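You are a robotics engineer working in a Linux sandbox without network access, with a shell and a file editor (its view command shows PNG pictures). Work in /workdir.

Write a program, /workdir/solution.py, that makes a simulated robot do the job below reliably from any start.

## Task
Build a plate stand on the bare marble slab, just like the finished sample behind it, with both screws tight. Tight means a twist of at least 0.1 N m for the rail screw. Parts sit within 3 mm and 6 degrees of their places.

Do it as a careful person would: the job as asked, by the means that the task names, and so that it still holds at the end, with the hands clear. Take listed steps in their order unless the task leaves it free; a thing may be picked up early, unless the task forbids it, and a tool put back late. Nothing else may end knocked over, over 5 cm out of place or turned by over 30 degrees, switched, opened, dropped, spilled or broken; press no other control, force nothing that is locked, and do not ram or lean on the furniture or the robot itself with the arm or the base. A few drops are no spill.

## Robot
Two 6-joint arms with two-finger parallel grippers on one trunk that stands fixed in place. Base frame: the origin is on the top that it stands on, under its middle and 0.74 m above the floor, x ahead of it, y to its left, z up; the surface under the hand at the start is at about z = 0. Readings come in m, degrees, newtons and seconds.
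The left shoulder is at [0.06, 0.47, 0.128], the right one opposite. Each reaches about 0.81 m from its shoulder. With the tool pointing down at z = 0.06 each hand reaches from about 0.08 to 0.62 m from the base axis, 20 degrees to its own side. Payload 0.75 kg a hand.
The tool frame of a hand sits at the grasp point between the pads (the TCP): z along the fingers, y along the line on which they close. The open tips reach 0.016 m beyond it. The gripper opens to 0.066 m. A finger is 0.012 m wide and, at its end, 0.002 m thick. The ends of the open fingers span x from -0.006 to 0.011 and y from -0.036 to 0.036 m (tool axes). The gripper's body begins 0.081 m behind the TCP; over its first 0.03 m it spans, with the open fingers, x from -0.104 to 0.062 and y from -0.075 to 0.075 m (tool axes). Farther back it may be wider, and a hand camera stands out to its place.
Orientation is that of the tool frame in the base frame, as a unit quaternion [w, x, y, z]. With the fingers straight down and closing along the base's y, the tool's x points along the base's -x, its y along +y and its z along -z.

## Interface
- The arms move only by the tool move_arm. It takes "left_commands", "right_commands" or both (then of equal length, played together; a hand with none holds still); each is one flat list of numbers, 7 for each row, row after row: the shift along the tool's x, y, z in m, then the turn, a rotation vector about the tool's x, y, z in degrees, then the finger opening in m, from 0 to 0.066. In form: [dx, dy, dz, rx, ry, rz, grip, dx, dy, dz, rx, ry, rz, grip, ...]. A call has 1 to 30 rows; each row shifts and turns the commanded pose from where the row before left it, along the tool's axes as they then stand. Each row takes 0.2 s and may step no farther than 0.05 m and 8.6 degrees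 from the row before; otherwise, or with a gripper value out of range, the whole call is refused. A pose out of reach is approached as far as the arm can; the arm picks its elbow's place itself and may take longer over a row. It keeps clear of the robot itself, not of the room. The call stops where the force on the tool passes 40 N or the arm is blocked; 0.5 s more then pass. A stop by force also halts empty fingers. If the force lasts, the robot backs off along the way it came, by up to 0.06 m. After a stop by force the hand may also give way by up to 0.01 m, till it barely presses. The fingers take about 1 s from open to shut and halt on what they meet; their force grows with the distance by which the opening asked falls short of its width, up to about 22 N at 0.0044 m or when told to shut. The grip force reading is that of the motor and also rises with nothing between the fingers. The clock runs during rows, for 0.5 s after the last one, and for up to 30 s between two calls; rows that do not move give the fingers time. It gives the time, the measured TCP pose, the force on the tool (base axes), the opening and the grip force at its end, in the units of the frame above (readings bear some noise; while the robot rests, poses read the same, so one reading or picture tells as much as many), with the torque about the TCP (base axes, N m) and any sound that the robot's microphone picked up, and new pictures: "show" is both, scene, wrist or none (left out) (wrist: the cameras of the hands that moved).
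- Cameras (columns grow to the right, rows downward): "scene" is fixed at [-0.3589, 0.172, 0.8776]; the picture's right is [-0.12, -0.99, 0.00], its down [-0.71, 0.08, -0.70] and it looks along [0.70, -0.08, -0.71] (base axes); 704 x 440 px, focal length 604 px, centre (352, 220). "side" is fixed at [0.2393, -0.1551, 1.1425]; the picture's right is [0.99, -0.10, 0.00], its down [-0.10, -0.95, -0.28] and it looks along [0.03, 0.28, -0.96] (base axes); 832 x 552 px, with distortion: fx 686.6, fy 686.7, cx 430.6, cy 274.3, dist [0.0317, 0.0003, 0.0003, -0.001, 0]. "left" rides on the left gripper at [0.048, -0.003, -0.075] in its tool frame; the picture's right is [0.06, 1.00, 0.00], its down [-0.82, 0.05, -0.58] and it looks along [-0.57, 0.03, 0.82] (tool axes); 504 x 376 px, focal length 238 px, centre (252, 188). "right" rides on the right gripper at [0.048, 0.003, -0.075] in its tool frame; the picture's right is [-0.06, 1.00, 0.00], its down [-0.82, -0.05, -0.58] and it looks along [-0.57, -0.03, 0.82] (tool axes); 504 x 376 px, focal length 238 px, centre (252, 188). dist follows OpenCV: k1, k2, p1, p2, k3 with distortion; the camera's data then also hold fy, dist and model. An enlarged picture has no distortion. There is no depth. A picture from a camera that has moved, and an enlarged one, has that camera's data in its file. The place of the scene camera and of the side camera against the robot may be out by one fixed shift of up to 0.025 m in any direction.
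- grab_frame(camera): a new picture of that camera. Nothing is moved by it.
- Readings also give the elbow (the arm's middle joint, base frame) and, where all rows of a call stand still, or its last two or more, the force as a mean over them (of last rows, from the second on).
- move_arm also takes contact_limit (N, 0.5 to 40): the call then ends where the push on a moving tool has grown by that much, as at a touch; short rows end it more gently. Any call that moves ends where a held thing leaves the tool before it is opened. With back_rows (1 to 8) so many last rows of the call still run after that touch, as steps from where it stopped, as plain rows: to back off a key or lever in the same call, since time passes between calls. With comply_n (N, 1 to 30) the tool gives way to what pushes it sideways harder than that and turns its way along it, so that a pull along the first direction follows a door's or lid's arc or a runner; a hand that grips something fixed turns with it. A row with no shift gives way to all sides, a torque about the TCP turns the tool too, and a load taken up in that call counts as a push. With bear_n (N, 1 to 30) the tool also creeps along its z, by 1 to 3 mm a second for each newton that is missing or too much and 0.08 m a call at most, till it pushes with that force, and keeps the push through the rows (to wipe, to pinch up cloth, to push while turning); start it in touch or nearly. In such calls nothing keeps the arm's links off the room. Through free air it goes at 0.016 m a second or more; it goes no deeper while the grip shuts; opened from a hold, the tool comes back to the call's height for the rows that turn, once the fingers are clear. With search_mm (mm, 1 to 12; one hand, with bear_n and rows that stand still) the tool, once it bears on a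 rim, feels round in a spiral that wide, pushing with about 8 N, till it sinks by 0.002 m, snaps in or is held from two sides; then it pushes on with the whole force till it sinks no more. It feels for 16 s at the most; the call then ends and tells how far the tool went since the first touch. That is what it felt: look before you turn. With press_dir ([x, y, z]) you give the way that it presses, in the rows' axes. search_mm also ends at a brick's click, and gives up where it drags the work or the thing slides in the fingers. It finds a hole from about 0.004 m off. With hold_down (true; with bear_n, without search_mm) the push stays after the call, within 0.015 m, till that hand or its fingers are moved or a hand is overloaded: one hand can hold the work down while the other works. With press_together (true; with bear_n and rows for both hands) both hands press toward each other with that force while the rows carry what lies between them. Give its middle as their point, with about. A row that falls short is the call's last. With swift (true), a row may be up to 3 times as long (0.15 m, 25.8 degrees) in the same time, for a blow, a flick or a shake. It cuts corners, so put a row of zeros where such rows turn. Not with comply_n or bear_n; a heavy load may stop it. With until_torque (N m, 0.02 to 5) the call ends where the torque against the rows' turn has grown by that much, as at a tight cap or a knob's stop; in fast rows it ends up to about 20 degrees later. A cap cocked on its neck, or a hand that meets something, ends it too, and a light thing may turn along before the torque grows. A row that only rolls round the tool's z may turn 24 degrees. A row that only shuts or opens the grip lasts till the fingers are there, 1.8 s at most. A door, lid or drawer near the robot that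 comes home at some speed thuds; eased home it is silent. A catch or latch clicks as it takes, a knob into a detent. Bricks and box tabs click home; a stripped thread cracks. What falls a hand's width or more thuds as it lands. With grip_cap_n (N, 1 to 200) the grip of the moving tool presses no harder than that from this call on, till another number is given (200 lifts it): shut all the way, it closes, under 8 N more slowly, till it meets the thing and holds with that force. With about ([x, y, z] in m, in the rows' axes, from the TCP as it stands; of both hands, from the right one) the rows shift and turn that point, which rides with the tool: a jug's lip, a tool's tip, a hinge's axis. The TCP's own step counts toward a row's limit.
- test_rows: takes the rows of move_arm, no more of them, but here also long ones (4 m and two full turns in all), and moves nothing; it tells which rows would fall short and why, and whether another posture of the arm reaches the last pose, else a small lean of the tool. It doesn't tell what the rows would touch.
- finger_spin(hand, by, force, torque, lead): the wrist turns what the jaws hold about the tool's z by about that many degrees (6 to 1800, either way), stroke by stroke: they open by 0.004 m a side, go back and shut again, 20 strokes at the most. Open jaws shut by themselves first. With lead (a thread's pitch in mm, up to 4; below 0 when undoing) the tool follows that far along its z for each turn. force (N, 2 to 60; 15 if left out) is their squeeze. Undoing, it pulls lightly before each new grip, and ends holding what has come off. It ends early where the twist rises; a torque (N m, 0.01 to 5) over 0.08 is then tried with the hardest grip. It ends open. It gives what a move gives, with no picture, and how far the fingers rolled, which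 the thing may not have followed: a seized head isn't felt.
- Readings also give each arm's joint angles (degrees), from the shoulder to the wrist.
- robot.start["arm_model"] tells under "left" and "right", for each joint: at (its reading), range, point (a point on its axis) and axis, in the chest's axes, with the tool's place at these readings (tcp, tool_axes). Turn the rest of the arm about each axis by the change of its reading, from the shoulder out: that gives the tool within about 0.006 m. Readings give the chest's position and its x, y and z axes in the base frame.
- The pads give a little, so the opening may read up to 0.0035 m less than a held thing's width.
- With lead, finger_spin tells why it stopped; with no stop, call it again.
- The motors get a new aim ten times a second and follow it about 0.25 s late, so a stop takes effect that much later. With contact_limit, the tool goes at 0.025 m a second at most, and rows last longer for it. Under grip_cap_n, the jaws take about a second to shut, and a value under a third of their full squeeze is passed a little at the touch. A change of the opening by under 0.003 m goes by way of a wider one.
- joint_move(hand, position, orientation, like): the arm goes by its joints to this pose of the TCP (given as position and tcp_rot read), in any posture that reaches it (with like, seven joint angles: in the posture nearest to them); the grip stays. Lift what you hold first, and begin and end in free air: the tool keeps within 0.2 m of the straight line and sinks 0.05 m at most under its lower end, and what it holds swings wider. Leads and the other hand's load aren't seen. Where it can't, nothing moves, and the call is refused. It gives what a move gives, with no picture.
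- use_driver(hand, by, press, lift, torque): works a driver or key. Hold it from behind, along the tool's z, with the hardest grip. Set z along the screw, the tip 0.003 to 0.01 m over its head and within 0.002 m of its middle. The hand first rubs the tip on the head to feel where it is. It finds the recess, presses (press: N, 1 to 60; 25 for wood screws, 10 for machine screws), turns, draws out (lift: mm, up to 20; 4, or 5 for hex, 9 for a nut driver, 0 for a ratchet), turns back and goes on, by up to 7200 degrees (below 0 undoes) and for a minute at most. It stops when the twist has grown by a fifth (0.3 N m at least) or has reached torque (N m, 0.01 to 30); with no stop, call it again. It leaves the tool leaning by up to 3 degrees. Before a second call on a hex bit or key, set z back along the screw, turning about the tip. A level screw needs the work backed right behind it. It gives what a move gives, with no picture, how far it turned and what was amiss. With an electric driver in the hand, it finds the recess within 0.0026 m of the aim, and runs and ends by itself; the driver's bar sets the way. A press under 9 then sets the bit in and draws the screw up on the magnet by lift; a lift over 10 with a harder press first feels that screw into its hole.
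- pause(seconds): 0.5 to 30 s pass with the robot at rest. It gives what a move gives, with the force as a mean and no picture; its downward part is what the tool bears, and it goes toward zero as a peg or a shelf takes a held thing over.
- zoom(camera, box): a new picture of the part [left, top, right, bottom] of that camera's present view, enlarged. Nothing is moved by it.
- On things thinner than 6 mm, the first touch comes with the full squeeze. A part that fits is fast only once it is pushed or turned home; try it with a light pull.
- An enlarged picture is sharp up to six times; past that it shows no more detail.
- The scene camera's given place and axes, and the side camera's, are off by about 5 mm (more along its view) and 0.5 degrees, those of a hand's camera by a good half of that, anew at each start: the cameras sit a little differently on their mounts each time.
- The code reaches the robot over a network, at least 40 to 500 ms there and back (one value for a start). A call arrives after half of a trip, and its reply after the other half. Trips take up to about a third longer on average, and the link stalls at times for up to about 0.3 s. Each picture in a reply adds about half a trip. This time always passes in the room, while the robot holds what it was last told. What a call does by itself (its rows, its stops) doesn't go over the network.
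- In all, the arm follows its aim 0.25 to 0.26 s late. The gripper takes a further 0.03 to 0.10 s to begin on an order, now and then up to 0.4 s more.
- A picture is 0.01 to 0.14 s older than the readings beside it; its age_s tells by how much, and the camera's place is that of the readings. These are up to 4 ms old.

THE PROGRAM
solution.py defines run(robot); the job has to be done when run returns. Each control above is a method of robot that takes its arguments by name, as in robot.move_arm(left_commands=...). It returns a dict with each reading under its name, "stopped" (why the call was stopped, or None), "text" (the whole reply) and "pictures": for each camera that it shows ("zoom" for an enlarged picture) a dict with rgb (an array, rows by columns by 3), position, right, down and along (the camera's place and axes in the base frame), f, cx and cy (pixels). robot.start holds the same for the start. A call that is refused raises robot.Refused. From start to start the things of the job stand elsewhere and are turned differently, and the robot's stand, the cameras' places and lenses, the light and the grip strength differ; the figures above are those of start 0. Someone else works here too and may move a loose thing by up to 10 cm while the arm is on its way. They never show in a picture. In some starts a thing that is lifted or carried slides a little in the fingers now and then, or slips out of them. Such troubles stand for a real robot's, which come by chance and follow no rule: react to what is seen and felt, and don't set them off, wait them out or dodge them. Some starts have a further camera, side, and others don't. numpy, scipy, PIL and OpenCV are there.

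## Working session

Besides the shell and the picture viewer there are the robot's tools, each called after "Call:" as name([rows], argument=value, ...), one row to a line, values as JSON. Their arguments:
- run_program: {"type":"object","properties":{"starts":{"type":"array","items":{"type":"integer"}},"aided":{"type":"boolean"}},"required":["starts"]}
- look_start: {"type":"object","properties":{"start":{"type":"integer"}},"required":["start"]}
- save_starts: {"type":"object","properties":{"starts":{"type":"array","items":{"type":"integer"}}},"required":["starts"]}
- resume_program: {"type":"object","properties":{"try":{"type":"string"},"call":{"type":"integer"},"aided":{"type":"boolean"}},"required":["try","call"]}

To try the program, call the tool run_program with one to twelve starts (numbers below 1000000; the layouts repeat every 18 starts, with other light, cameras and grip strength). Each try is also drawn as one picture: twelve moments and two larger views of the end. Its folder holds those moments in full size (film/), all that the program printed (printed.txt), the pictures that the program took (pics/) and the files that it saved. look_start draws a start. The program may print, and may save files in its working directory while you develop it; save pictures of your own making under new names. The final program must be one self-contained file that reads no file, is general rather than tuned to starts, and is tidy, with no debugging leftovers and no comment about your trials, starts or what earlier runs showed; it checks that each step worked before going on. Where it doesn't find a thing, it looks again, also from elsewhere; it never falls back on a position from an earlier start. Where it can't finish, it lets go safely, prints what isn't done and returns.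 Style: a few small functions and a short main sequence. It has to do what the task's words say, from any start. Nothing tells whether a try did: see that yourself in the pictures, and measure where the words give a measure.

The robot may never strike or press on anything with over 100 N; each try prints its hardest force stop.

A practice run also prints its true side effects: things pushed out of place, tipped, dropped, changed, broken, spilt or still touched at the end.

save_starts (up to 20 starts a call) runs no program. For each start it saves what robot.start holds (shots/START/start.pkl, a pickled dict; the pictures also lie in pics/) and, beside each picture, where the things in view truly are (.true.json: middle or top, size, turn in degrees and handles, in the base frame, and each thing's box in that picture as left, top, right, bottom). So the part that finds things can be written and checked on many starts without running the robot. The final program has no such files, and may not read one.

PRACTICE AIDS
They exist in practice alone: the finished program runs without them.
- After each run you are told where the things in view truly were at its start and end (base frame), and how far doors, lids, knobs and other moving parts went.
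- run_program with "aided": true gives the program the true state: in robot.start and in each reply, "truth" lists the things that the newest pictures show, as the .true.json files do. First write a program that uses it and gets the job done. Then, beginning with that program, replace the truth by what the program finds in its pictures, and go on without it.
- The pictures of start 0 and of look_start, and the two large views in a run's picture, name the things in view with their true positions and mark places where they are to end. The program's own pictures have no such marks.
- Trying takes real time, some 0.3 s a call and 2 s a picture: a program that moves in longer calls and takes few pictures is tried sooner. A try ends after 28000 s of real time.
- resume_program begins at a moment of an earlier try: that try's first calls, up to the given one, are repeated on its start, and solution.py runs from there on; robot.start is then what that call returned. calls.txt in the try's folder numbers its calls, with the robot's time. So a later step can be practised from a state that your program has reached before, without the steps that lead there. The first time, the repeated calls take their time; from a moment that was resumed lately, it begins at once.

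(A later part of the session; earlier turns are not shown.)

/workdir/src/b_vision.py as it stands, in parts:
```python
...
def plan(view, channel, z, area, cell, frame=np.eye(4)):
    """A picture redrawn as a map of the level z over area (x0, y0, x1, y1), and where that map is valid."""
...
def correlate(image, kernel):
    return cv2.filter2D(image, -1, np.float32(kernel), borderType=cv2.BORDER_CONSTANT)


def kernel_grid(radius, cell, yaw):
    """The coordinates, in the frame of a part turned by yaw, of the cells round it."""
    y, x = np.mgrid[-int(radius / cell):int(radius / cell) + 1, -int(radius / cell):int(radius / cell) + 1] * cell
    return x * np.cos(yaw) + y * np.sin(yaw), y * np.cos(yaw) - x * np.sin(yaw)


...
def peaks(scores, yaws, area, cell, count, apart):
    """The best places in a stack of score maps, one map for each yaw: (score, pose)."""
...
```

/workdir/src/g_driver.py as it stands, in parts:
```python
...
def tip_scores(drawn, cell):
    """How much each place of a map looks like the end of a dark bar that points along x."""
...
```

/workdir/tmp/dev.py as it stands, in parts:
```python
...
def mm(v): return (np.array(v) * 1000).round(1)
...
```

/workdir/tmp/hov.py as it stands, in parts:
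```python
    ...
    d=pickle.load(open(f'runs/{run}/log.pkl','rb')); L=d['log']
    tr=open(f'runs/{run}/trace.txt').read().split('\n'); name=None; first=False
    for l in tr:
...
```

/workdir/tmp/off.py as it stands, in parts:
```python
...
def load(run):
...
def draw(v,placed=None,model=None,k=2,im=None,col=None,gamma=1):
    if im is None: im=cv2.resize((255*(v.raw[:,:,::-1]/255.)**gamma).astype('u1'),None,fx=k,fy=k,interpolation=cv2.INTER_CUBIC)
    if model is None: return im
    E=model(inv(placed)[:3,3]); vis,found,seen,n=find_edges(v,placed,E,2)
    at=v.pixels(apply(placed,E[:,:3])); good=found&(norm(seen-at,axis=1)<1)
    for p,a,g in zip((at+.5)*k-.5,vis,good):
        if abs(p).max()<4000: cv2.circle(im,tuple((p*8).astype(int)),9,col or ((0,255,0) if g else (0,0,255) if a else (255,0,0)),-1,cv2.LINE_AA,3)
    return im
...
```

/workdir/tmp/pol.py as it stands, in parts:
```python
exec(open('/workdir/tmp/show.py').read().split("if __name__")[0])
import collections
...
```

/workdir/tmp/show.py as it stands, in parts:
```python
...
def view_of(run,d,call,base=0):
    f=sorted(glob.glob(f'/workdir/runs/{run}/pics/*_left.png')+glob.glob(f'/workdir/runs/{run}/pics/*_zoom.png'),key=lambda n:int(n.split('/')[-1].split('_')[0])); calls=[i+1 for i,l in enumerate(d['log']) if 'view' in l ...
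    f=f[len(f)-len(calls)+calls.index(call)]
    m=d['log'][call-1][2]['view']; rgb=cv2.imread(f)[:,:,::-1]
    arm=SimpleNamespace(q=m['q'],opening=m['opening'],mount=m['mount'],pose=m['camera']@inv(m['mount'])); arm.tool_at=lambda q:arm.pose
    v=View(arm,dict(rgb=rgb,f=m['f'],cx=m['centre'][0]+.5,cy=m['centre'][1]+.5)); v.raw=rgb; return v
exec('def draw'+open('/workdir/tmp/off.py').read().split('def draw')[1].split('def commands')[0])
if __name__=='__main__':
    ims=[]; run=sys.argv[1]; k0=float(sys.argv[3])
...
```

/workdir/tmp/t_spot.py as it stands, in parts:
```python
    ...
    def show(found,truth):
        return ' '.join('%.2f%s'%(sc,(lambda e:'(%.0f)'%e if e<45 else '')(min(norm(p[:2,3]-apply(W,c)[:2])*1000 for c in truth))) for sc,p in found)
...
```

View /workdir/runs/053_start31/film.png

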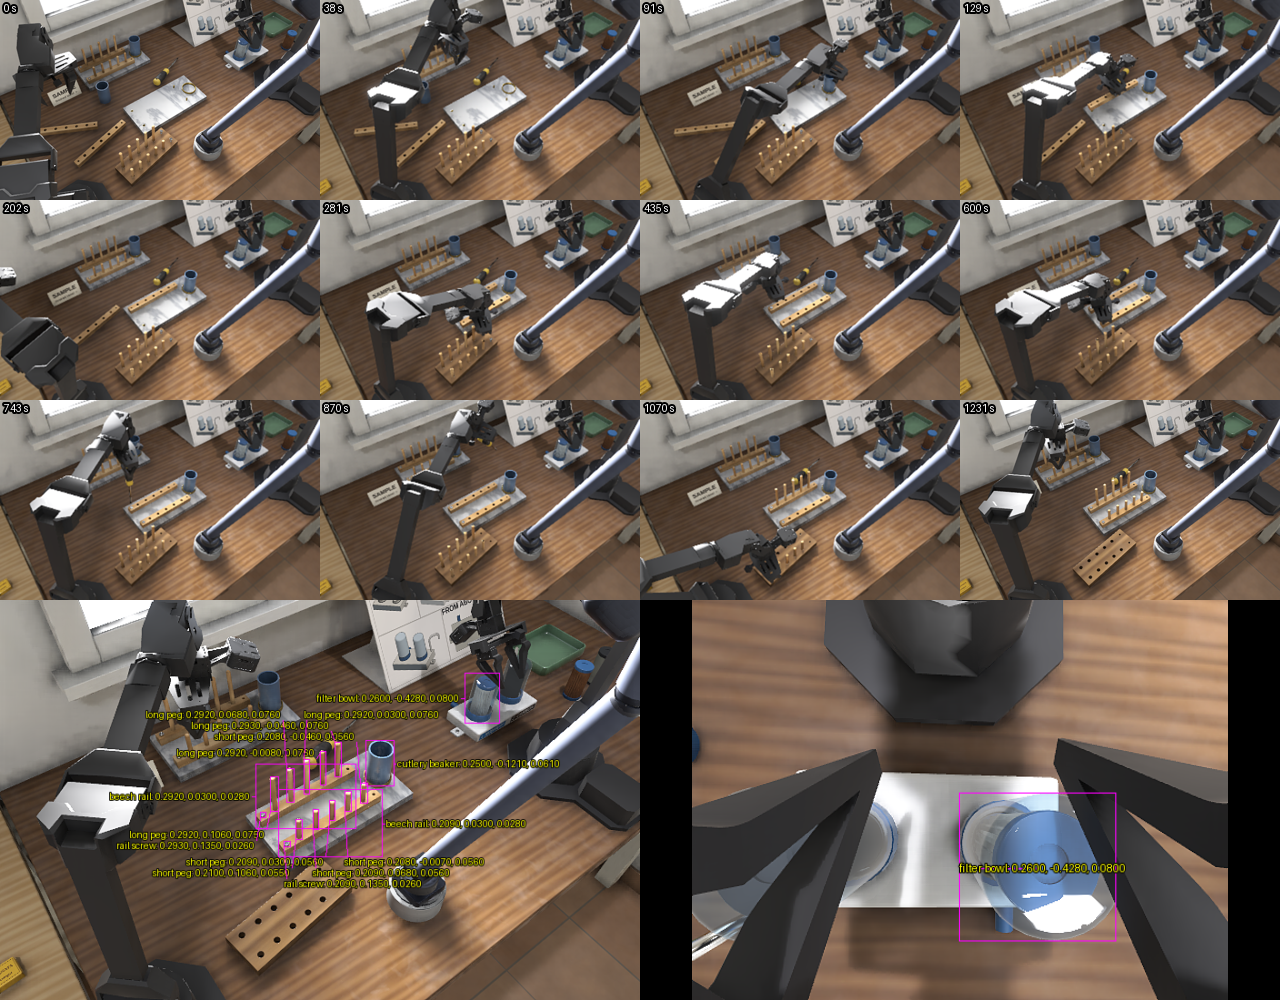

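```bash
cd /workdir; head -5 runs/053_start31/calls.txt | cut -c1-250; ls runs/053_start31 runs/053_start31/pics | head -20; python3 - <<'E'
import pickle,glob,numpy as np
for f in sorted(glob.glob('shots/*/start.pkl'),key=lambda f:int(f.split('/')[1])):
    d=pickle.load(open(f,'rb')); print(f.split('/')[1],d['right_position'],d['right_tcp_rot'],d['right_joint angles'],'| L',d['left_position'])
for r in sorted(glob.glob('runs/053*')):
    L=pickle.load(open(r+'/log.pkl','rb'))['log']; print(r,[(l[2].get('right_position'),l[2].get('right_tcp_rot'),l[2].get('right_ft_force')) for l in L[:3] if l[2].get('right_position')][:1])
E
```

```text
1 0.8 s joint_move
2 4.5 s move_arm
3 5.4 s move_arm
4 7.3 s move_arm
5 8.2 s move_arm
runs/053_start31:
calls.txt
film
film.png
log.pkl
pics
printed.txt
solution.py
trace.txt

runs/053_start31/pics:
000_left.json
000_left.png
000_right.json
000_right.png
000_scene.json
000_scene.png
000_side.json
000_side.png
003_left.json
0 [0.3953, -0.4703, 0.2031] [-0.008, 0.001, 1.0, -0.002] [0.0, -3.8, 0.0, 99.2, -0.1, 85.5, 0.1] | L [0.3251, 0.3895, 0.2468]
1 [0.2887, 0.0099, 0.2114] [-0.004, -0.002, 1.0, -0.008] [64.5, 48.2, 0.0, 16.7, 0.1, 116.1, 64.2] | L [0.3234, 0.4783, 0.2346]
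2 [0.3955, -0.4695, 0.2036] [-0.007, 0.001, 1.0, 0.001] [0.0, -3.8, 0.0, 99.2, 0.1, 85.5, 0.1] | L [0.3307, 0.4167, 0.3055]
3 [0.2887, 0.0102, 0.2119] [-0.004, -0.002, 1.0, -0.007] [64.5, 49.1, 0.0, 14.7, 0.1, 117.1, 64.3] | L [0.2896, 0.4293, 0.3083]
4 [0.289, 0.0093, 0.2118] [-0.003, -0.002, 1.0, -0.008] [64.5, 47.9, 0.0, 17.1, 0.0, 115.9, 64.2] | L [0.3645, 0.443, 0.2961]
5 [0.3954, -0.4701, 0.2033] [-0.007, 0.0, 1.0, -0.001] [0.0, -3.8, 0.0, 99.2, -0.1, 85.4, 0.1] | L [0.3602, 0.4806, 0.3016]
6 [0.3956, -0.4698, 0.2036] [-0.006, -0.001, 1.0, 0.0] [0.0, -3.8, 0.0, 99.2, 0.0, 85.4, -0.1] | L [0.3445, 0.4114, 0.2824]
7 [0.2895, 0.0123, 0.1989] [-0.008, -0.001, 1.0, -0.017] [64.5, 53.7, 0.0, 8.3, 0.1, 120.2, 64.4] | L [0.2943, 0.43, 0.3322]
8 [0.3956, -0.4703, 0.204] [-0.005, -0.003, 1.0, 0.0] [0.0, -3.8, 0.0, 99.1, 0.0, 85.4, -0.3] | L [0.3355, 0.4711, 0.2615]
9 [0.3956, -0.4699, 0.2031] [-0.007, 0.001, 1.0, -0.001] [0.1, -3.8, 0.0, 99.2, -0.1, 85.4, 0.1] | L [0.2841, 0.3075, 0.3041]
10 [0.3953, -0.4702, 0.2037] [-0.007, 0.0, 1.0, 0.0] [-0.1, -3.8, 0.0, 99.1, 0.0, 85.5, -0.1] | L [0.2828, 0.3079, 0.3397]
11 [0.2886, 0.0017, 0.2115] [-0.004, -0.003, 1.0, -0.008] [64.1, 41.8, 0.0, 28.8, 0.1, 110.3, 63.8] | L [0.3472, 0.4149, 0.308]
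12 [0.3958, -0.4692, 0.2035] [-0.006, -0.003, 1.0, 0.002] [0.0, -3.8, 0.0, 99.2, 0.2, 85.4, -0.4] | L [0.2733, 0.3164, 0.3415]
13 [0.3943, -0.4698, 0.2033] [-0.01, -0.002, 1.0, -0.001] [0.1, -3.8, 0.0, 99.2, -0.1, 85.8, -0.2] | L [0.2901, 0.3021, 0.3294]
14 [0.2891, 0.005, 0.2126] [-0.004, -0.001, 1.0, -0.006] [64.2, 43.8, 0.0, 25.0, 0.1, 112.1, 64.1] | L [0.3643, 0.412, 0.2379]
15 [0.3956, -0.4704, 0.2037] [-0.007, 0.002, 1.0, -0.001] [0.0, -3.8, 0.0, 99.2, -0.1, 85.5, 0.1] | L [0.2618, 0.4057, 0.3094]
16 [0.2892, 0.0061, 0.2115] [-0.004, -0.002, 1.0, -0.007] [64.3, 44.5, 0.0, 23.8, 0.1, 112.6, 64.1] | L [0.3851, 0.4136, 0.2741]
17 [0.2888, 0.0056, 0.211] [-0.005, -0.002, 1.0, -0.008] [64.3, 44.4, 0.0, 24.0, 0.2, 112.7, 64.1] | L [0.3187, 0.4813, 0.2379]
runs/053_start20 [([0.3957, -0.4694, 0.2037], [-0.006, 0.0, 1.0, 0.001], [1.8, 0.7, 0.6])]
runs/053_start21 [([0.3957, -0.4695, 0.2036], [-0.006, -0.003, 1.0, 0.0], [3.8, -0.4, 1.9])]
runs/053_start23 [([0.3958, -0.47, 0.2034], [-0.006, 0.0, 1.0, -0.001], [2.9, -0.3, 2.2])]
runs/053_start24 [([0.3956, -0.4697, 0.2035], [-0.006, 0.0, 1.0, 0.0], [2.7, 0.4, 1.2])]
runs/053_start26 [([0.3956, -0.47, 0.2035], [-0.006, -0.002, 1.0, -0.001], [1.9, -0.1, 2.2])]
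runs/053_start27 [([0.3961, -0.4715, 0.2582], [-0.008, -0.001, 1.0, -0.002], [1.0, -0.3, 0.9])]
runs/053_start29 [([0.3956, -0.47, 0.204], [-0.006, -0.002, 1.0, 0.0], [2.1, -1.1, 1.9])]
runs/053_start30 [([0.2885, 0.0063, 0.2058], [-0.008, -0.003, 1.0, -0.011], [6.0, 12.8, 5.4])]
runs/053_start31 [([0.2324, -0.4686, 0.1336], [-0.327, -0.064, 0.943, -0.003], [0.7, 0.6, 1.6])]
runs/053_start32 [([0.3958, -0.4701, 0.2035], [-0.006, -0.002, 1.0, -0.001], [1.4, 0.1, 0.5])]
runs/053_start33 [([0.2889, 0.0126, 0.2], [-0.007, -0.002, 1.0, -0.014], [4.5, 10.4, 0.6])]
runs/053_start43 [([0.3959, -0.469, 0.2033], [-0.007, -0.001, 1.0, 0.001], [2.3, 1.1, 2.8])]
```

```bash
cd /workdir; python3 tmp/show.py 053_start21 3 0.8 153 162 174 193 218 232
```

```text
(no output)
```

View /workdir/tmp/a.png

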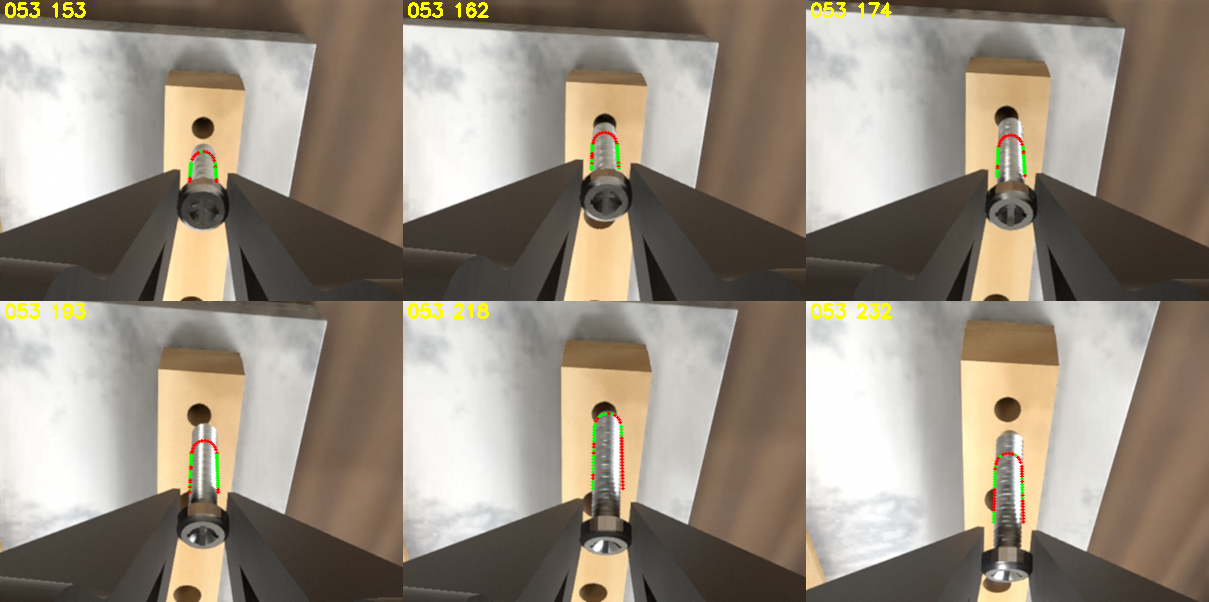

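Call:
save_starts(starts=[31,27])

```text
shots/31: start.pkl, pics/000_scene.true.json, pics/000_right.true.json, pics/000_left.true.json, pics/000_side.true.json
shots/27: start.pkl, pics/000_scene.true.json, pics/000_right.true.json, pics/000_left.true.json, pics/000_side.true.json
```

```bash
cd /workdir; cat > tmp/scr.py <<'E'
import sys,glob,pickle
src=open('/workdir/tmp/show.py').read().split("if __name__")[0]; exec(src)
import re
def screw_views(pattern):
    for r in sorted(glob.glob('runs/'+pattern)):
        run=r.split('/')[1]; d=pickle.load(open(r+'/log.pkl','rb')); name=None; n=0
        for l in open(r+'/trace.txt'):
            if '=== ' in l: name=l.split()[3] if 'mount' in l else None; n=0
            if 'in hand' in l and name=='screw':
                c=int(l.split()[0]); m=re.search(r'tilt (\d+)',l); yield run,d,c,n,l,int(m[1]) if m else -1; n+=1
if __name__=='__main__':
    ims=[]
    for run,d,c,n,l,tilt in screw_views(sys.argv[1]):
        if n>2: continue
        v=view_of(run,d,c); box=np.s_[110:260,205:305]
        a=v.raw[box][:,:,::-1]; b=cv2.cvtColor(np.uint8(np.clip(v.vivid[box]*160+20,0,255)),cv2.COLOR_GRAY2BGR)
        im=np.hstack([a,b]).copy(); cv2.putText(im,run[9:]+' '+str(c),(2,12),0,.4,(0,255,255),1); ims.append(im)
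    while len(ims)%7: ims.append(0*ims[0])
    cv2.imwrite('tmp/a.png',np.vstack([np.hstack(ims[i:i+7]) for i in range(0,len(ims),7)]))
E
python3 tmp/scr.py '053*'; python3 - <<'E'
import pickle
for s in (31,27):
    d=pickle.load(open(f'/workdir/shots/{s}/start.pkl','rb')); print(d['right_position'],d['right_tcp_rot'],d['right_joint angles'],d['right_opening'],'| L',d['left_position'],d['left_tcp_rot'],d['left_joint angles'])
E
```

```text
[0.2323, -0.4687, 0.1336] [-0.327, -0.064, 0.943, -0.003] [2.0, -5.4, 0.0, 123.6, -1.4, 100.0, -5.6] 0.0658 | L [0.2602, 0.3683, 0.3078] [-0.004, 0.0, 1.0, 0.003] [27.0, -23.0, 0.0, 97.5, -0.1, 106.2, 27.0]
[0.3962, -0.4711, 0.2582] [-0.008, -0.001, 1.0, -0.001] [-0.1, -3.6, 0.0, 88.5, -0.1, 96.0, -0.3] 0.066 | L [0.3147, 0.3396, 0.2651] [-0.006, 0.001, 1.0, 0.003] [27.2, -13.0, 0.0, 97.0, 0.0, 96.8, 27.0]
```

View /workdir/tmp/a.png

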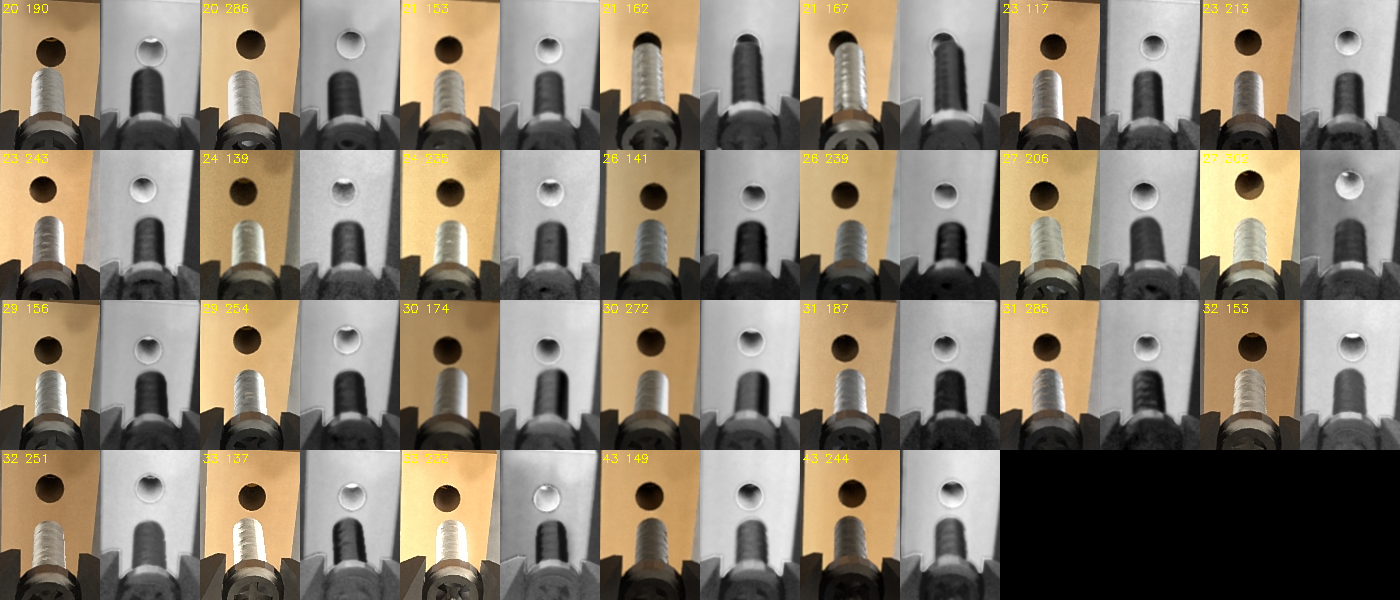

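```bash
cd /workdir; cat > tmp/scr2.py <<'E'
import sys
exec(open('/workdir/tmp/scr.py').read().split("if __name__")[0])
ims=[]
for run,d,c,n,l,tilt in screw_views(sys.argv[1]):
    if n>1: continue
    F=[f for f in d['fits'] if f['call']==c and 'inspect' in f['where']]
    print(run,c,tilt,[(int(f['count']),round(float(f['share']),2)) for f in F])
    if run.endswith(('21','20')):
        v=view_of(run,d,c)
        for f in F: ims.append(draw(v,f['placed'],lambda e:f['edges'],k=3,gamma=.85)[110*3:260*3,215*3:295*3])
cv2.imwrite('tmp/a.png',np.vstack([np.hstack(ims[i:i+5]) for i in range(5,len(ims),5)]))
E
python3 tmp/scr2.py '053*'
```

```text
Traceback (most recent call last):
  File "/workdir/tmp/scr2.py", line 2, in <module>
    exec(open('/workdir/tmp/scr.py').read().split("if __name__")[0])
    ~~~~^^^^^^^^^^^^^^^^^^^^^^^^^^^^^^^^^^^^^^^^^^^^^^^^^^^^^^^^^^^^
  File "<string>", line 2
    src=open('/workdir/tmp/show.py').read().split("
                                                  ^
SyntaxError: unterminated string literal (detected at line 2)
```

View /workdir/tmp/a.png

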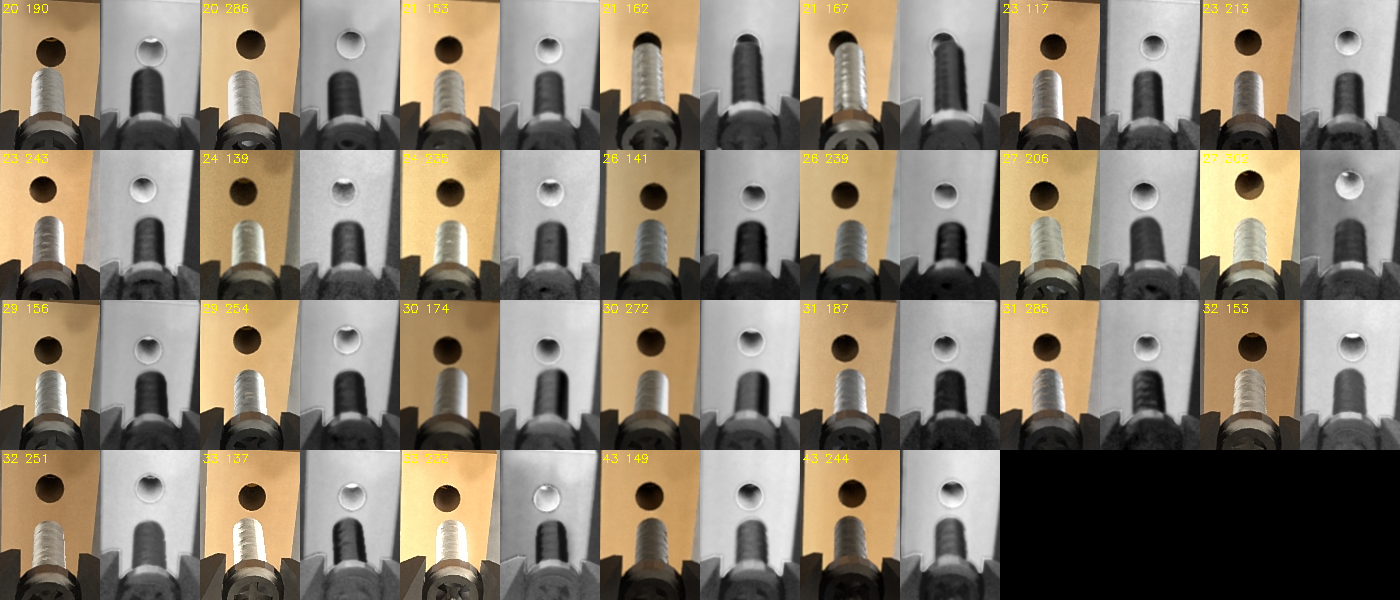

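```bash
cd /workdir; sed -i "s/^exec(open('\/workdir\/tmp\/scr.py').read().split(\"if __name__\")\[0\])/exec(open('\/workdir\/tmp\/scr.py').read().split('\\\\nif __name__')[0])/" tmp/scr2.py; head -3 tmp/scr2.py; python3 tmp/scr2.py '053*'
```

```text
import sys
exec(open('/workdir/tmp/scr.py').read().split('\nif __name__')[0])
ims=[]
053_start20 190 1 [(30, 0.68), (12, 0.26), (28, 0.67), (12, 0.24), (22, 0.55)]
053_start20 286 2 [(34, 0.77), (12, 0.26), (30, 0.71), (11, 0.22), (24, 0.6)]
053_start21 153 0 [(19, 0.45), (10, 0.22), (24, 0.62), (11, 0.22), (13, 0.36)]
053_start21 162 9 [(22, 0.52), (23, 0.52), (9, 0.24), (12, 0.25), (2, 0.08)]
053_start23 117 1 [(32, 0.7), (38, 0.83), (22, 0.54), (11, 0.22), (20, 0.48)]
053_start23 213 1 [(31, 0.72), (27, 0.6), (31, 0.72), (9, 0.18), (5, 0.14)]
053_start23 243 0 [(40, 0.89), (36, 0.8), (26, 0.6), (9, 0.18), (7, 0.2)]
053_start24 139 1 [(28, 0.67), (23, 0.52), (29, 0.69), (11, 0.23), (7, 0.23)]
053_start24 235 1 [(38, 0.88), (22, 0.51), (32, 0.78), (9, 0.18), (9, 0.24)]
053_start26 141 0 [(36, 0.84), (34, 0.79), (26, 0.63), (10, 0.2), (9, 0.24)]
053_start26 239 1 [(31, 0.76), (9, 0.2), (17, 0.44), (7, 0.14), (5, 0.15)]
053_start27 206 1 [(28, 0.64), (12, 0.26), (25, 0.62), (11, 0.22), (3, 0.09)]
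053_start27 302 1 [(34, 0.79), (35, 0.81), (25, 0.64), (8, 0.16), (6, 0.18)]
053_start29 156 0 [(29, 0.66), (25, 0.54), (15, 0.36), (11, 0.22), (3, 0.08)]
053_start29 254 0 [(39, 0.89), (30, 0.68), (36, 0.82), (10, 0.21), (5, 0.15)]
053_start30 174 1 [(39, 0.91), (24, 0.56), (25, 0.61), (13, 0.27), (6, 0.18)]
053_start30 272 2 [(30, 0.7), (27, 0.63), (31, 0.76), (16, 0.33), (2, 0.06)]
053_start31 187 0 [(34, 0.81), (31, 0.7), (33, 0.79), (8, 0.17), (6, 0.18)]
053_start31 285 1 [(32, 0.76), (13, 0.28), (27, 0.64), (11, 0.22), (5, 0.15)]
053_start32 153 0 [(34, 0.83), (36, 0.84), (26, 0.67), (14, 0.29), (8, 0.23)]
053_start32 251 1 [(34, 0.79), (23, 0.51), (34, 0.79), (11, 0.22), (6, 0.18)]
053_start33 137 2 [(41, 0.93), (29, 0.66), (34, 0.81), (12, 0.24), (18, 0.45)]
053_start33 233 0 [(35, 0.8), (21, 0.46), (32, 0.76), (11, 0.22), (6, 0.18)]
053_start43 149 1 [(24, 0.57), (30, 0.71), (22, 0.55), (11, 0.22), (8, 0.24)]
053_start43 244 1 [(32, 0.73), (33, 0.75), (22, 0.55), (11, 0.22), (6, 0.19)]
```

View /workdir/tmp/a.png

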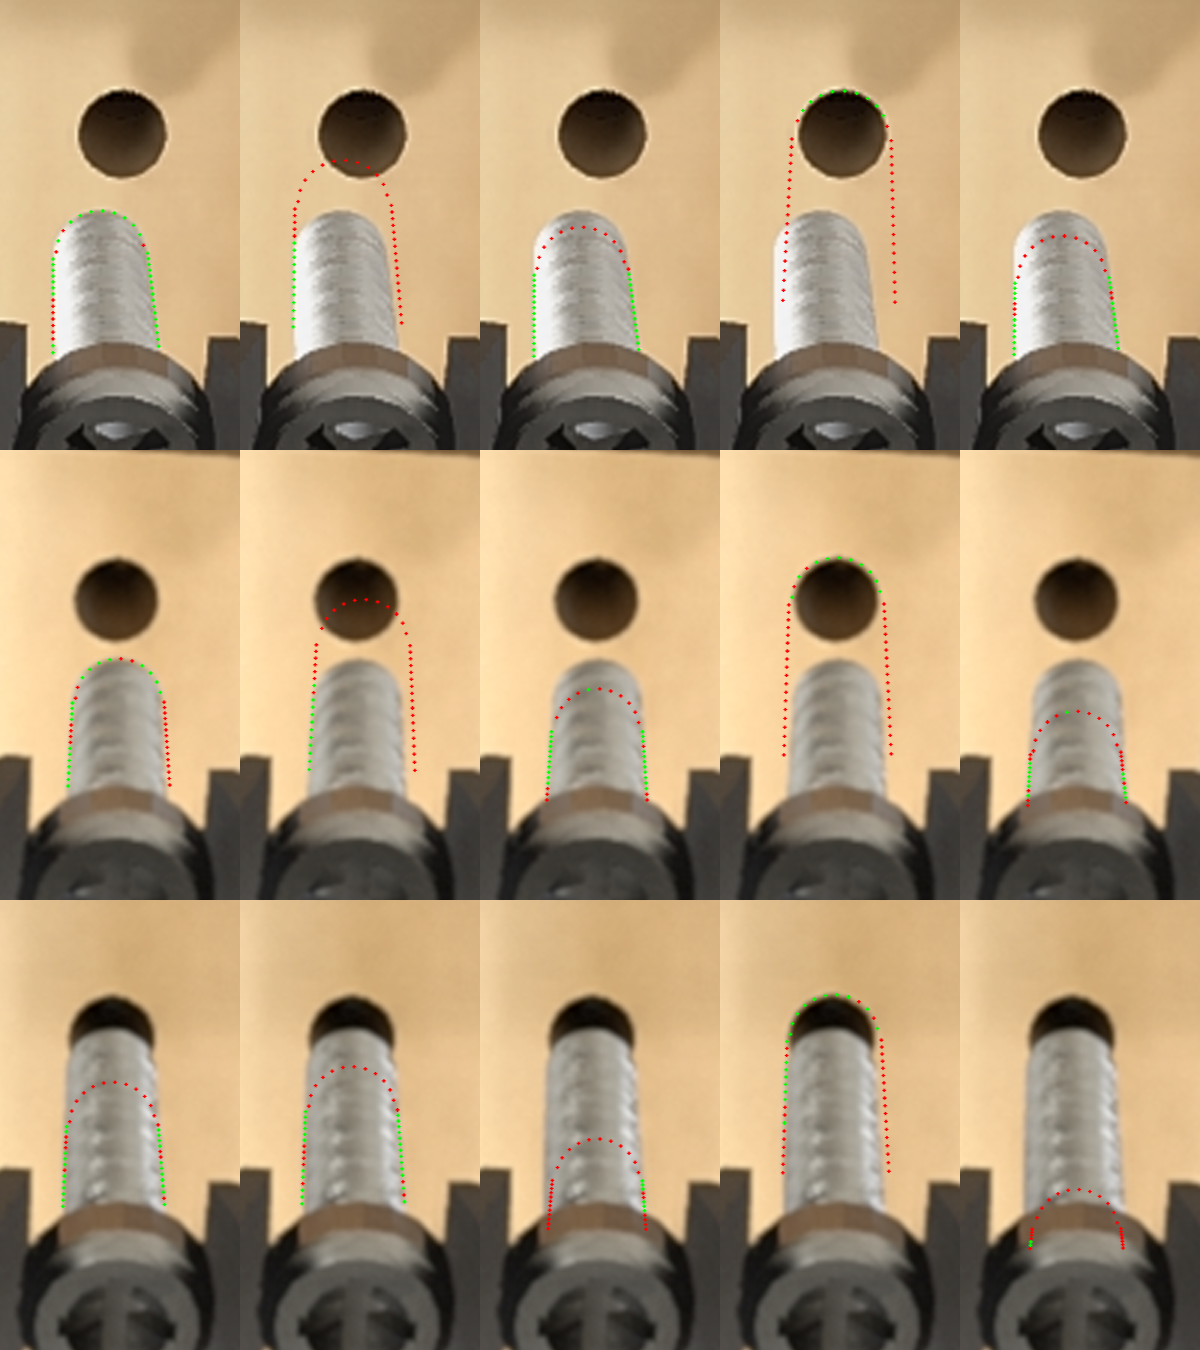

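```bash
cd /workdir; cat > tmp/scr3.py <<'E'
import sys
exec(open('/workdir/tmp/scr.py').read().split('\nif __name__')[0])
def end_scores(drawn, cell, radius):
    x, y = kernel_grid(0.01, cell, 0)
    beyond = np.hypot(np.maximum(x, 0), y) - radius
    inside, outside, steps = beyond < 0, abs(beyond - 0.00075) < 0.00075, []
    for side in ((x < 0) & (y < 0), (x < 0) & (y > 0), x > 0.7 * abs(y)):
        light, dark = outside & side, inside & side & (beyond > -0.0015)
        steps.append(correlate(drawn, light / light.sum() - dark / dark.sum()))
    return np.pad((np.min(steps, 0) + np.mean(steps, 0))[45:-45, 45:-45], 45)
ims=[]; out=[]
for pat in sys.argv[1:]:
  for run,d,c,n,l,tilt in screw_views(pat):
    v=view_of(run,d,c); nums=lambda s:np.array([float(x) for x in s.split()])
    seat=nums(re.findall(r'\[([^\]]*)\]',l)[1])/1000; share=float(l.split('[')[0].split()[-1])
    area,cell=(-0.033,-0.033,0.033,0.033),0.00025
    z=seat[2] if n==0 else seat[2]
    drawn,_=plan(v,v.vivid,z,area,cell,v.arm.pose)
    res=[]
    for r in (0.0029,0.0031):
        (s,p),(s2,_)=peaks([end_scores(drawn,cell,r)],[0],area,cell,2,0.004); res.append((s,s2,*((p[:2,3]-seat[:2])*1000)))
    s=tip_scores(drawn,cell); (s,p),(s2,_)=peaks([s],[0],area,cell,2,0.004); res.append((s,s2,*((p[:2,3]-seat[:2]-(0.0025,0))*1000)))
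    print(run,c,n,tilt,share,mm(seat) if 0 else (seat*1000).round(1),np.round(res,2).tolist())
    if n==0 and share>0.7: out.append(res)
print(np.mean(out,0).round(2),np.std(out,0).round(2),sep='\n')
E
cat tmp/off.py | head -8; python3 tmp/scr3.py '053*' '048*'
```

```text
import sys,pickle; sys.path.insert(0,'/workdir')
import numpy as np,cv2
exec(open('/workdir/src/a_base.py').read())
import glob
for f in sorted(glob.glob('/workdir/src/[b-y]_*.py')): exec(compile(open(f).read(),f,'exec'))
np.set_printoptions(suppress=True,linewidth=200,precision=2)
Arm.anchor=lambda s:None
def load(run):
053_start20 190 0 1 0.68 [ 4.7 -0.3 40.4] [[0.99, 0.84, 4.8, 0.3], [1.01, 0.96, 4.8, 0.3], [1.27, 1.05, 0.55, 0.3]]
053_start20 286 0 2 0.77 [ 3.1 -0.9 41.9] [[0.77, 0.61, 0.15, 0.4], [0.87, 0.63, -0.1, 0.4], [1.17, 0.5, 0.65, 0.4]]
053_start21 153 0 0 0.62 [ 0.7  0.2 40.8] [[0.79, 0.78, 2.3, 0.05], [0.91, 0.78, 2.05, 0.3], [1.2, 0.65, 2.8, 0.05]]
053_start21 162 1 9 0.52 [ 2.1 -0.2 40.7] [[1.3, 0.47, 5.4, -0.05], [1.38, 0.51, 5.15, -0.05], [1.48, 0.75, 5.9, -0.3]]
053_start21 167 2 11 0.61 [ 3.6 -0.3 40.6] [[0.99, 0.57, 5.4, -0.2], [1.04, 0.62, 5.15, -0.45], [1.36, 0.81, 5.65, -0.2]]
053_start21 174 3 14 0.59 [ 5.2 -0.2 40.5] [[1.13, 0.72, 6.55, -0.3], [1.13, 0.76, 6.3, -0.3], [1.46, 0.95, 6.8, -0.3]]
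053_start21 183 4 16 0.62 [ 7.9  0.1 40.3] [[1.16, 0.58, 3.1, 0.15], [1.22, 0.64, 2.85, 0.15], [1.35, 0.74, 3.1, 0.4]]
053_start21 188 5 13 0.5 [ 8.3  0.  40.2] [[1.3, 0.71, 3.2, 0.0], [1.38, 0.71, 2.95, 0.25], [1.54, 1.13, 3.2, 0.0]]
053_start21 193 6 15 0.58 [ 8.8 -0.  40.1] [[1.41, 0.59, 3.95, 0.0], [1.45, 0.65, 3.7, 0.0], [1.68, 0.74, 4.2, 0.0]]
053_start21 202 7 18 0.6 [ 9.8 -0.2 39.9] [[1.26, 0.62, 4.95, -0.05], [1.3, 0.66, 4.7, -0.05], [1.53, 0.81, 4.95, -0.05]]
053_start21 209 8 22 0.58 [11.1 -0.4 39.5] [[1.19, 0.61, 4.65, 0.15], [1.25, 0.66, 4.4, 0.15], [1.42, 0.84, 4.65, 0.15]]
053_start21 218 9 25 0.5 [18.3 -0.5 37.7] [[1.31, 0.61, -0.55, 0.25], [1.36, 0.66, -0.8, 0.25], [1.59, 0.87, -0.3, 0.25]]
053_start21 225 10 20 0.37 [18.  -0.5 38. ] [[1.38, 0.55, 1.25, 0.25], [1.48, 0.63, 1.0, 0.25], [1.64, 0.79, 1.0, 0.25]]
053_start21 232 11 22 0.35 [15.3 -0.4 39. ] [[1.32, 0.55, 4.2, 0.15], [1.38, 0.61, 3.95, 0.15], [1.53, 0.79, 3.7, 0.15]]
053_start23 117 0 1 0.83 [ 4.1 -0.3 41.8] [[1.11, 0.84, -0.1, 0.3], [1.31, 0.89, -0.35, 0.3], [1.43, 0.74, 0.4, 0.05]]
053_start23 213 0 1 0.72 [ 3.1 -0.  42.1] [[0.92, 0.61, 0.15, 0.0], [1.09, 0.62, -0.35, 0.0], [1.29, 0.45, 0.4, 0.0]]
053_start23 243 0 0 0.89 [ 4.8 -0.  40.3] [[0.89, 0.52, -0.05, 0.25], [1.08, 0.53, -0.05, 0.0], [1.31, 0.4, 0.45, 0.0]]
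053_start24 139 0 1 0.67 [ 3.8 -0.3 41.8] [[0.79, 0.74, 0.2, 0.3], [0.99, 0.83, 0.2, 0.3], [1.14, 0.67, 0.95, 0.3]]
053_start24 235 0 1 0.88 [ 2.8  0.5 41.8] [[0.73, 0.67, 0.2, 0.0], [0.91, 0.72, -0.05, 0.0], [1.04, 0.51, 0.7, 0.0]]
053_start26 141 0 0 0.84 [ 3.4  0.4 40. ] [[1.0, 0.92, -0.15, 0.1], [1.18, 0.95, -0.15, 0.1], [1.35, 0.84, 0.6, 0.1]]
053_start26 239 0 1 0.76 [ 3.1  0.4 41.9] [[0.78, 0.63, -0.1, 0.1], [0.91, 0.63, -0.1, -0.15], [1.16, 0.58, 0.65, 0.1]]
053_start27 206 0 1 0.64 [ 4.5 -0.8 41.7] [[0.77, 0.77, 6.25, 0.05], [0.84, 0.8, -0.25, 0.55], [1.22, 0.8, 0.75, 0.55]]
053_start27 302 0 1 0.79 [ 3.4  0.1 41.5] [[0.52, 0.5, -0.15, 0.4], [0.62, 0.51, -0.4, 0.4], [0.78, 0.39, 0.85, 0.15]]
053_start29 156 0 0 0.66 [ 2.9  0.2 41.6] [[0.86, 0.82, 0.35, 0.3], [1.02, 0.86, 0.1, 0.3], [1.28, 0.82, 0.6, 0.3]]
053_start29 254 0 0 0.89 [ 3.4 -0.2 42. ] [[0.86, 0.65, 0.1, 0.45], [1.03, 0.69, -0.4, 0.7], [1.33, 0.47, 0.85, 0.45]]
053_start30 174 0 1 0.91 [ 3.4  0.5 41.9] [[0.97, 0.92, 5.1, -0.25], [1.06, 1.04, -0.15, -0.25], [1.14, 0.97, 0.35, -0.25]]
053_start30 272 0 2 0.7 [ 3.2  0.6 42.5] [[0.71, 0.65, 0.05, -0.35], [0.83, 0.69, -0.2, -0.1], [0.98, 0.55, 0.8, -0.1]]
053_start31 187 0 0 0.81 [ 3.8  0.1 42. ] [[0.92, 0.78, -0.05, 0.4], [1.08, 0.84, -0.3, 0.4], [1.45, 0.86, 0.7, 0.4]]
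053_start31 285 0 1 0.76 [ 4.2 -0.4 41.2] [[0.84, 0.7, -0.2, 0.4], [0.96, 0.74, -0.45, 0.4], [1.27, 0.71, 0.8, 0.15]]
053_start32 153 0 0 0.83 [ 4.3 -0.1 41.8] [[0.9, 0.8, 5.95, 0.1], [0.97, 0.95, 5.7, 0.1], [1.28, 0.89, 0.7, 0.1]]
053_start32 251 0 1 0.79 [ 2.  -0.1 40. ] [[0.81, 0.68, 0.0, 0.1], [0.95, 0.66, 0.0, 0.35], [1.28, 0.54, 0.75, 0.1]]
053_start33 137 0 2 0.93 [ 3.6 -0.5 40.8] [[0.8, 0.77, 0.15, 0.5], [0.96, 0.85, -0.1, 0.5], [1.04, 0.7, 0.4, 0.5]]
053_start33 233 0 0 0.8 [ 3.3  0.1 41.7] [[0.58, 0.36, 0.45, 0.4], [0.74, 0.39, 0.45, 0.4], [0.74, 0.46, 1.7, 0.4]]
053_start43 149 0 1 0.71 [ 4.2  0.4 40.8] [[0.87, 0.8, 6.05, -0.15], [0.93, 0.87, -0.45, 0.35], [1.17, 0.86, 0.3, 0.1]]
053_start43 244 0 1 0.73 [ 3.7 -0.1 41.8] [[0.86, 0.79, 6.3, 0.1], [0.91, 0.88, -0.45, 0.6], [1.09, 0.74, 0.55, 0.35]]
048_start0 123 0 3 0.62 [ 5.3 -1.3 41.3] [[0.79, 0.75, 5.45, 0.3], [0.82, 0.79, 5.2, 0.3], [1.11, 0.93, 0.95, 0.55]]
048_start0 220 0 2 0.71 [ 3.8 -0.5 41. ] [[0.67, 0.65, 0.2, 0.5], [0.81, 0.65, -0.05, 0.75], [1.12, 0.6, 0.95, 0.5]]
048_start1 125 0 1 0.64 [ 3.7 -0.4 41.1] [[0.99, 0.84, 0.05, 0.15], [1.1, 0.85, -0.2, 0.15], [1.47, 0.66, 0.3, 0.15]]
048_start1 221 0 1 0.81 [ 3.   0.3 40.7] [[0.93, 0.7, 0.0, -0.05], [1.03, 0.73, -0.25, -0.05], [1.33, 0.54, 0.25, -0.05]]
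048_start10 134 0 0 0.77 [ 3.4  0.2 41.1] [[1.11, 0.82, 0.1, 0.05], [1.28, 0.85, -0.15, 0.05], [1.53, 0.76, 0.35, 0.05]]
048_start10 230 0 2 0.7 [ 3.1 -0.4 41.8] [[0.95, 0.62, 0.15, 0.15], [1.04, 0.63, -0.1, 0.15], [1.43, 0.49, 0.4, 0.15]]
048_start16 148 0 0 0.63 [ 3.4  0.3 41.9] [[0.72, 0.62, 0.1, -0.05], [0.88, 0.64, 0.1, -0.05], [1.03, 0.53, 0.85, -0.05]]
048_start16 245 0 1 0.77 [ 4.5 -0.5 41.7] [[0.76, 0.46, -0.0, 0.25], [0.88, 0.48, -0.25, 0.25], [1.1, 0.45, 0.5, 0.25]]
048_start17 140 0 1 0.79 [ 3.7 -0.4 40.6] [[0.94, 0.94, 6.55, 0.15], [1.07, 0.98, -0.2, 0.4], [1.3, 0.86, 0.55, 0.4]]
048_start17 236 0 2 0.68 [ 2.5  0.9 40.3] [[0.77, 0.68, 1.25, 0.1], [0.87, 0.71, 1.0, 0.1], [1.1, 0.52, 1.75, 0.1]]
048_start2 125 0 1 0.67 [ 2.7  0.8 42.4] [[0.89, 0.85, 6.3, -0.05], [1.1, 0.97, -0.2, -0.05], [1.21, 0.87, 0.55, -0.05]]
048_start2 221 0 2 0.8 [ 2.3 -0.5 40.7] [[0.88, 0.7, 0.2, 0.25], [1.1, 0.78, -0.05, 0.25], [1.25, 0.6, 0.7, 0.25]]
048_start4 158 0 1 0.78 [ 3.9  0.2 41.2] [[1.04, 0.69, 4.85, 0.3], [1.13, 0.81, 4.6, 0.3], [1.16, 0.91, 5.1, 0.05]]
048_start4 254 0 2 0.59 [ 2.7  1.  40.2] [[0.79, 0.73, 6.3, 0.25], [0.96, 0.89, 0.05, 0.25], [1.02, 0.94, 0.8, 0.25]]
048_start9 129 0 1 0.63 [ 3.4 -0.6 41.1] [[0.94, 0.73, 5.35, -0.15], [0.99, 0.84, 5.1, 0.1], [1.19, 1.03, 0.6, 0.1]]
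048_start9 224 0 0 0.77 [ 1.9  0.1 41.2] [[0.48, 0.45, -0.15, -0.1], [0.63, 0.52, -0.15, -0.1], [0.65, 0.44, 0.85, -0.1]]
[[0.84 0.69 1.37 0.19]
 [0.98 0.74 0.22 0.25]
 [1.18 0.64 0.81 0.17]]
[[0.15 0.15 2.45 0.21]
 [0.16 0.17 1.44 0.26]
 [0.21 0.18 0.9  0.2 ]]
```

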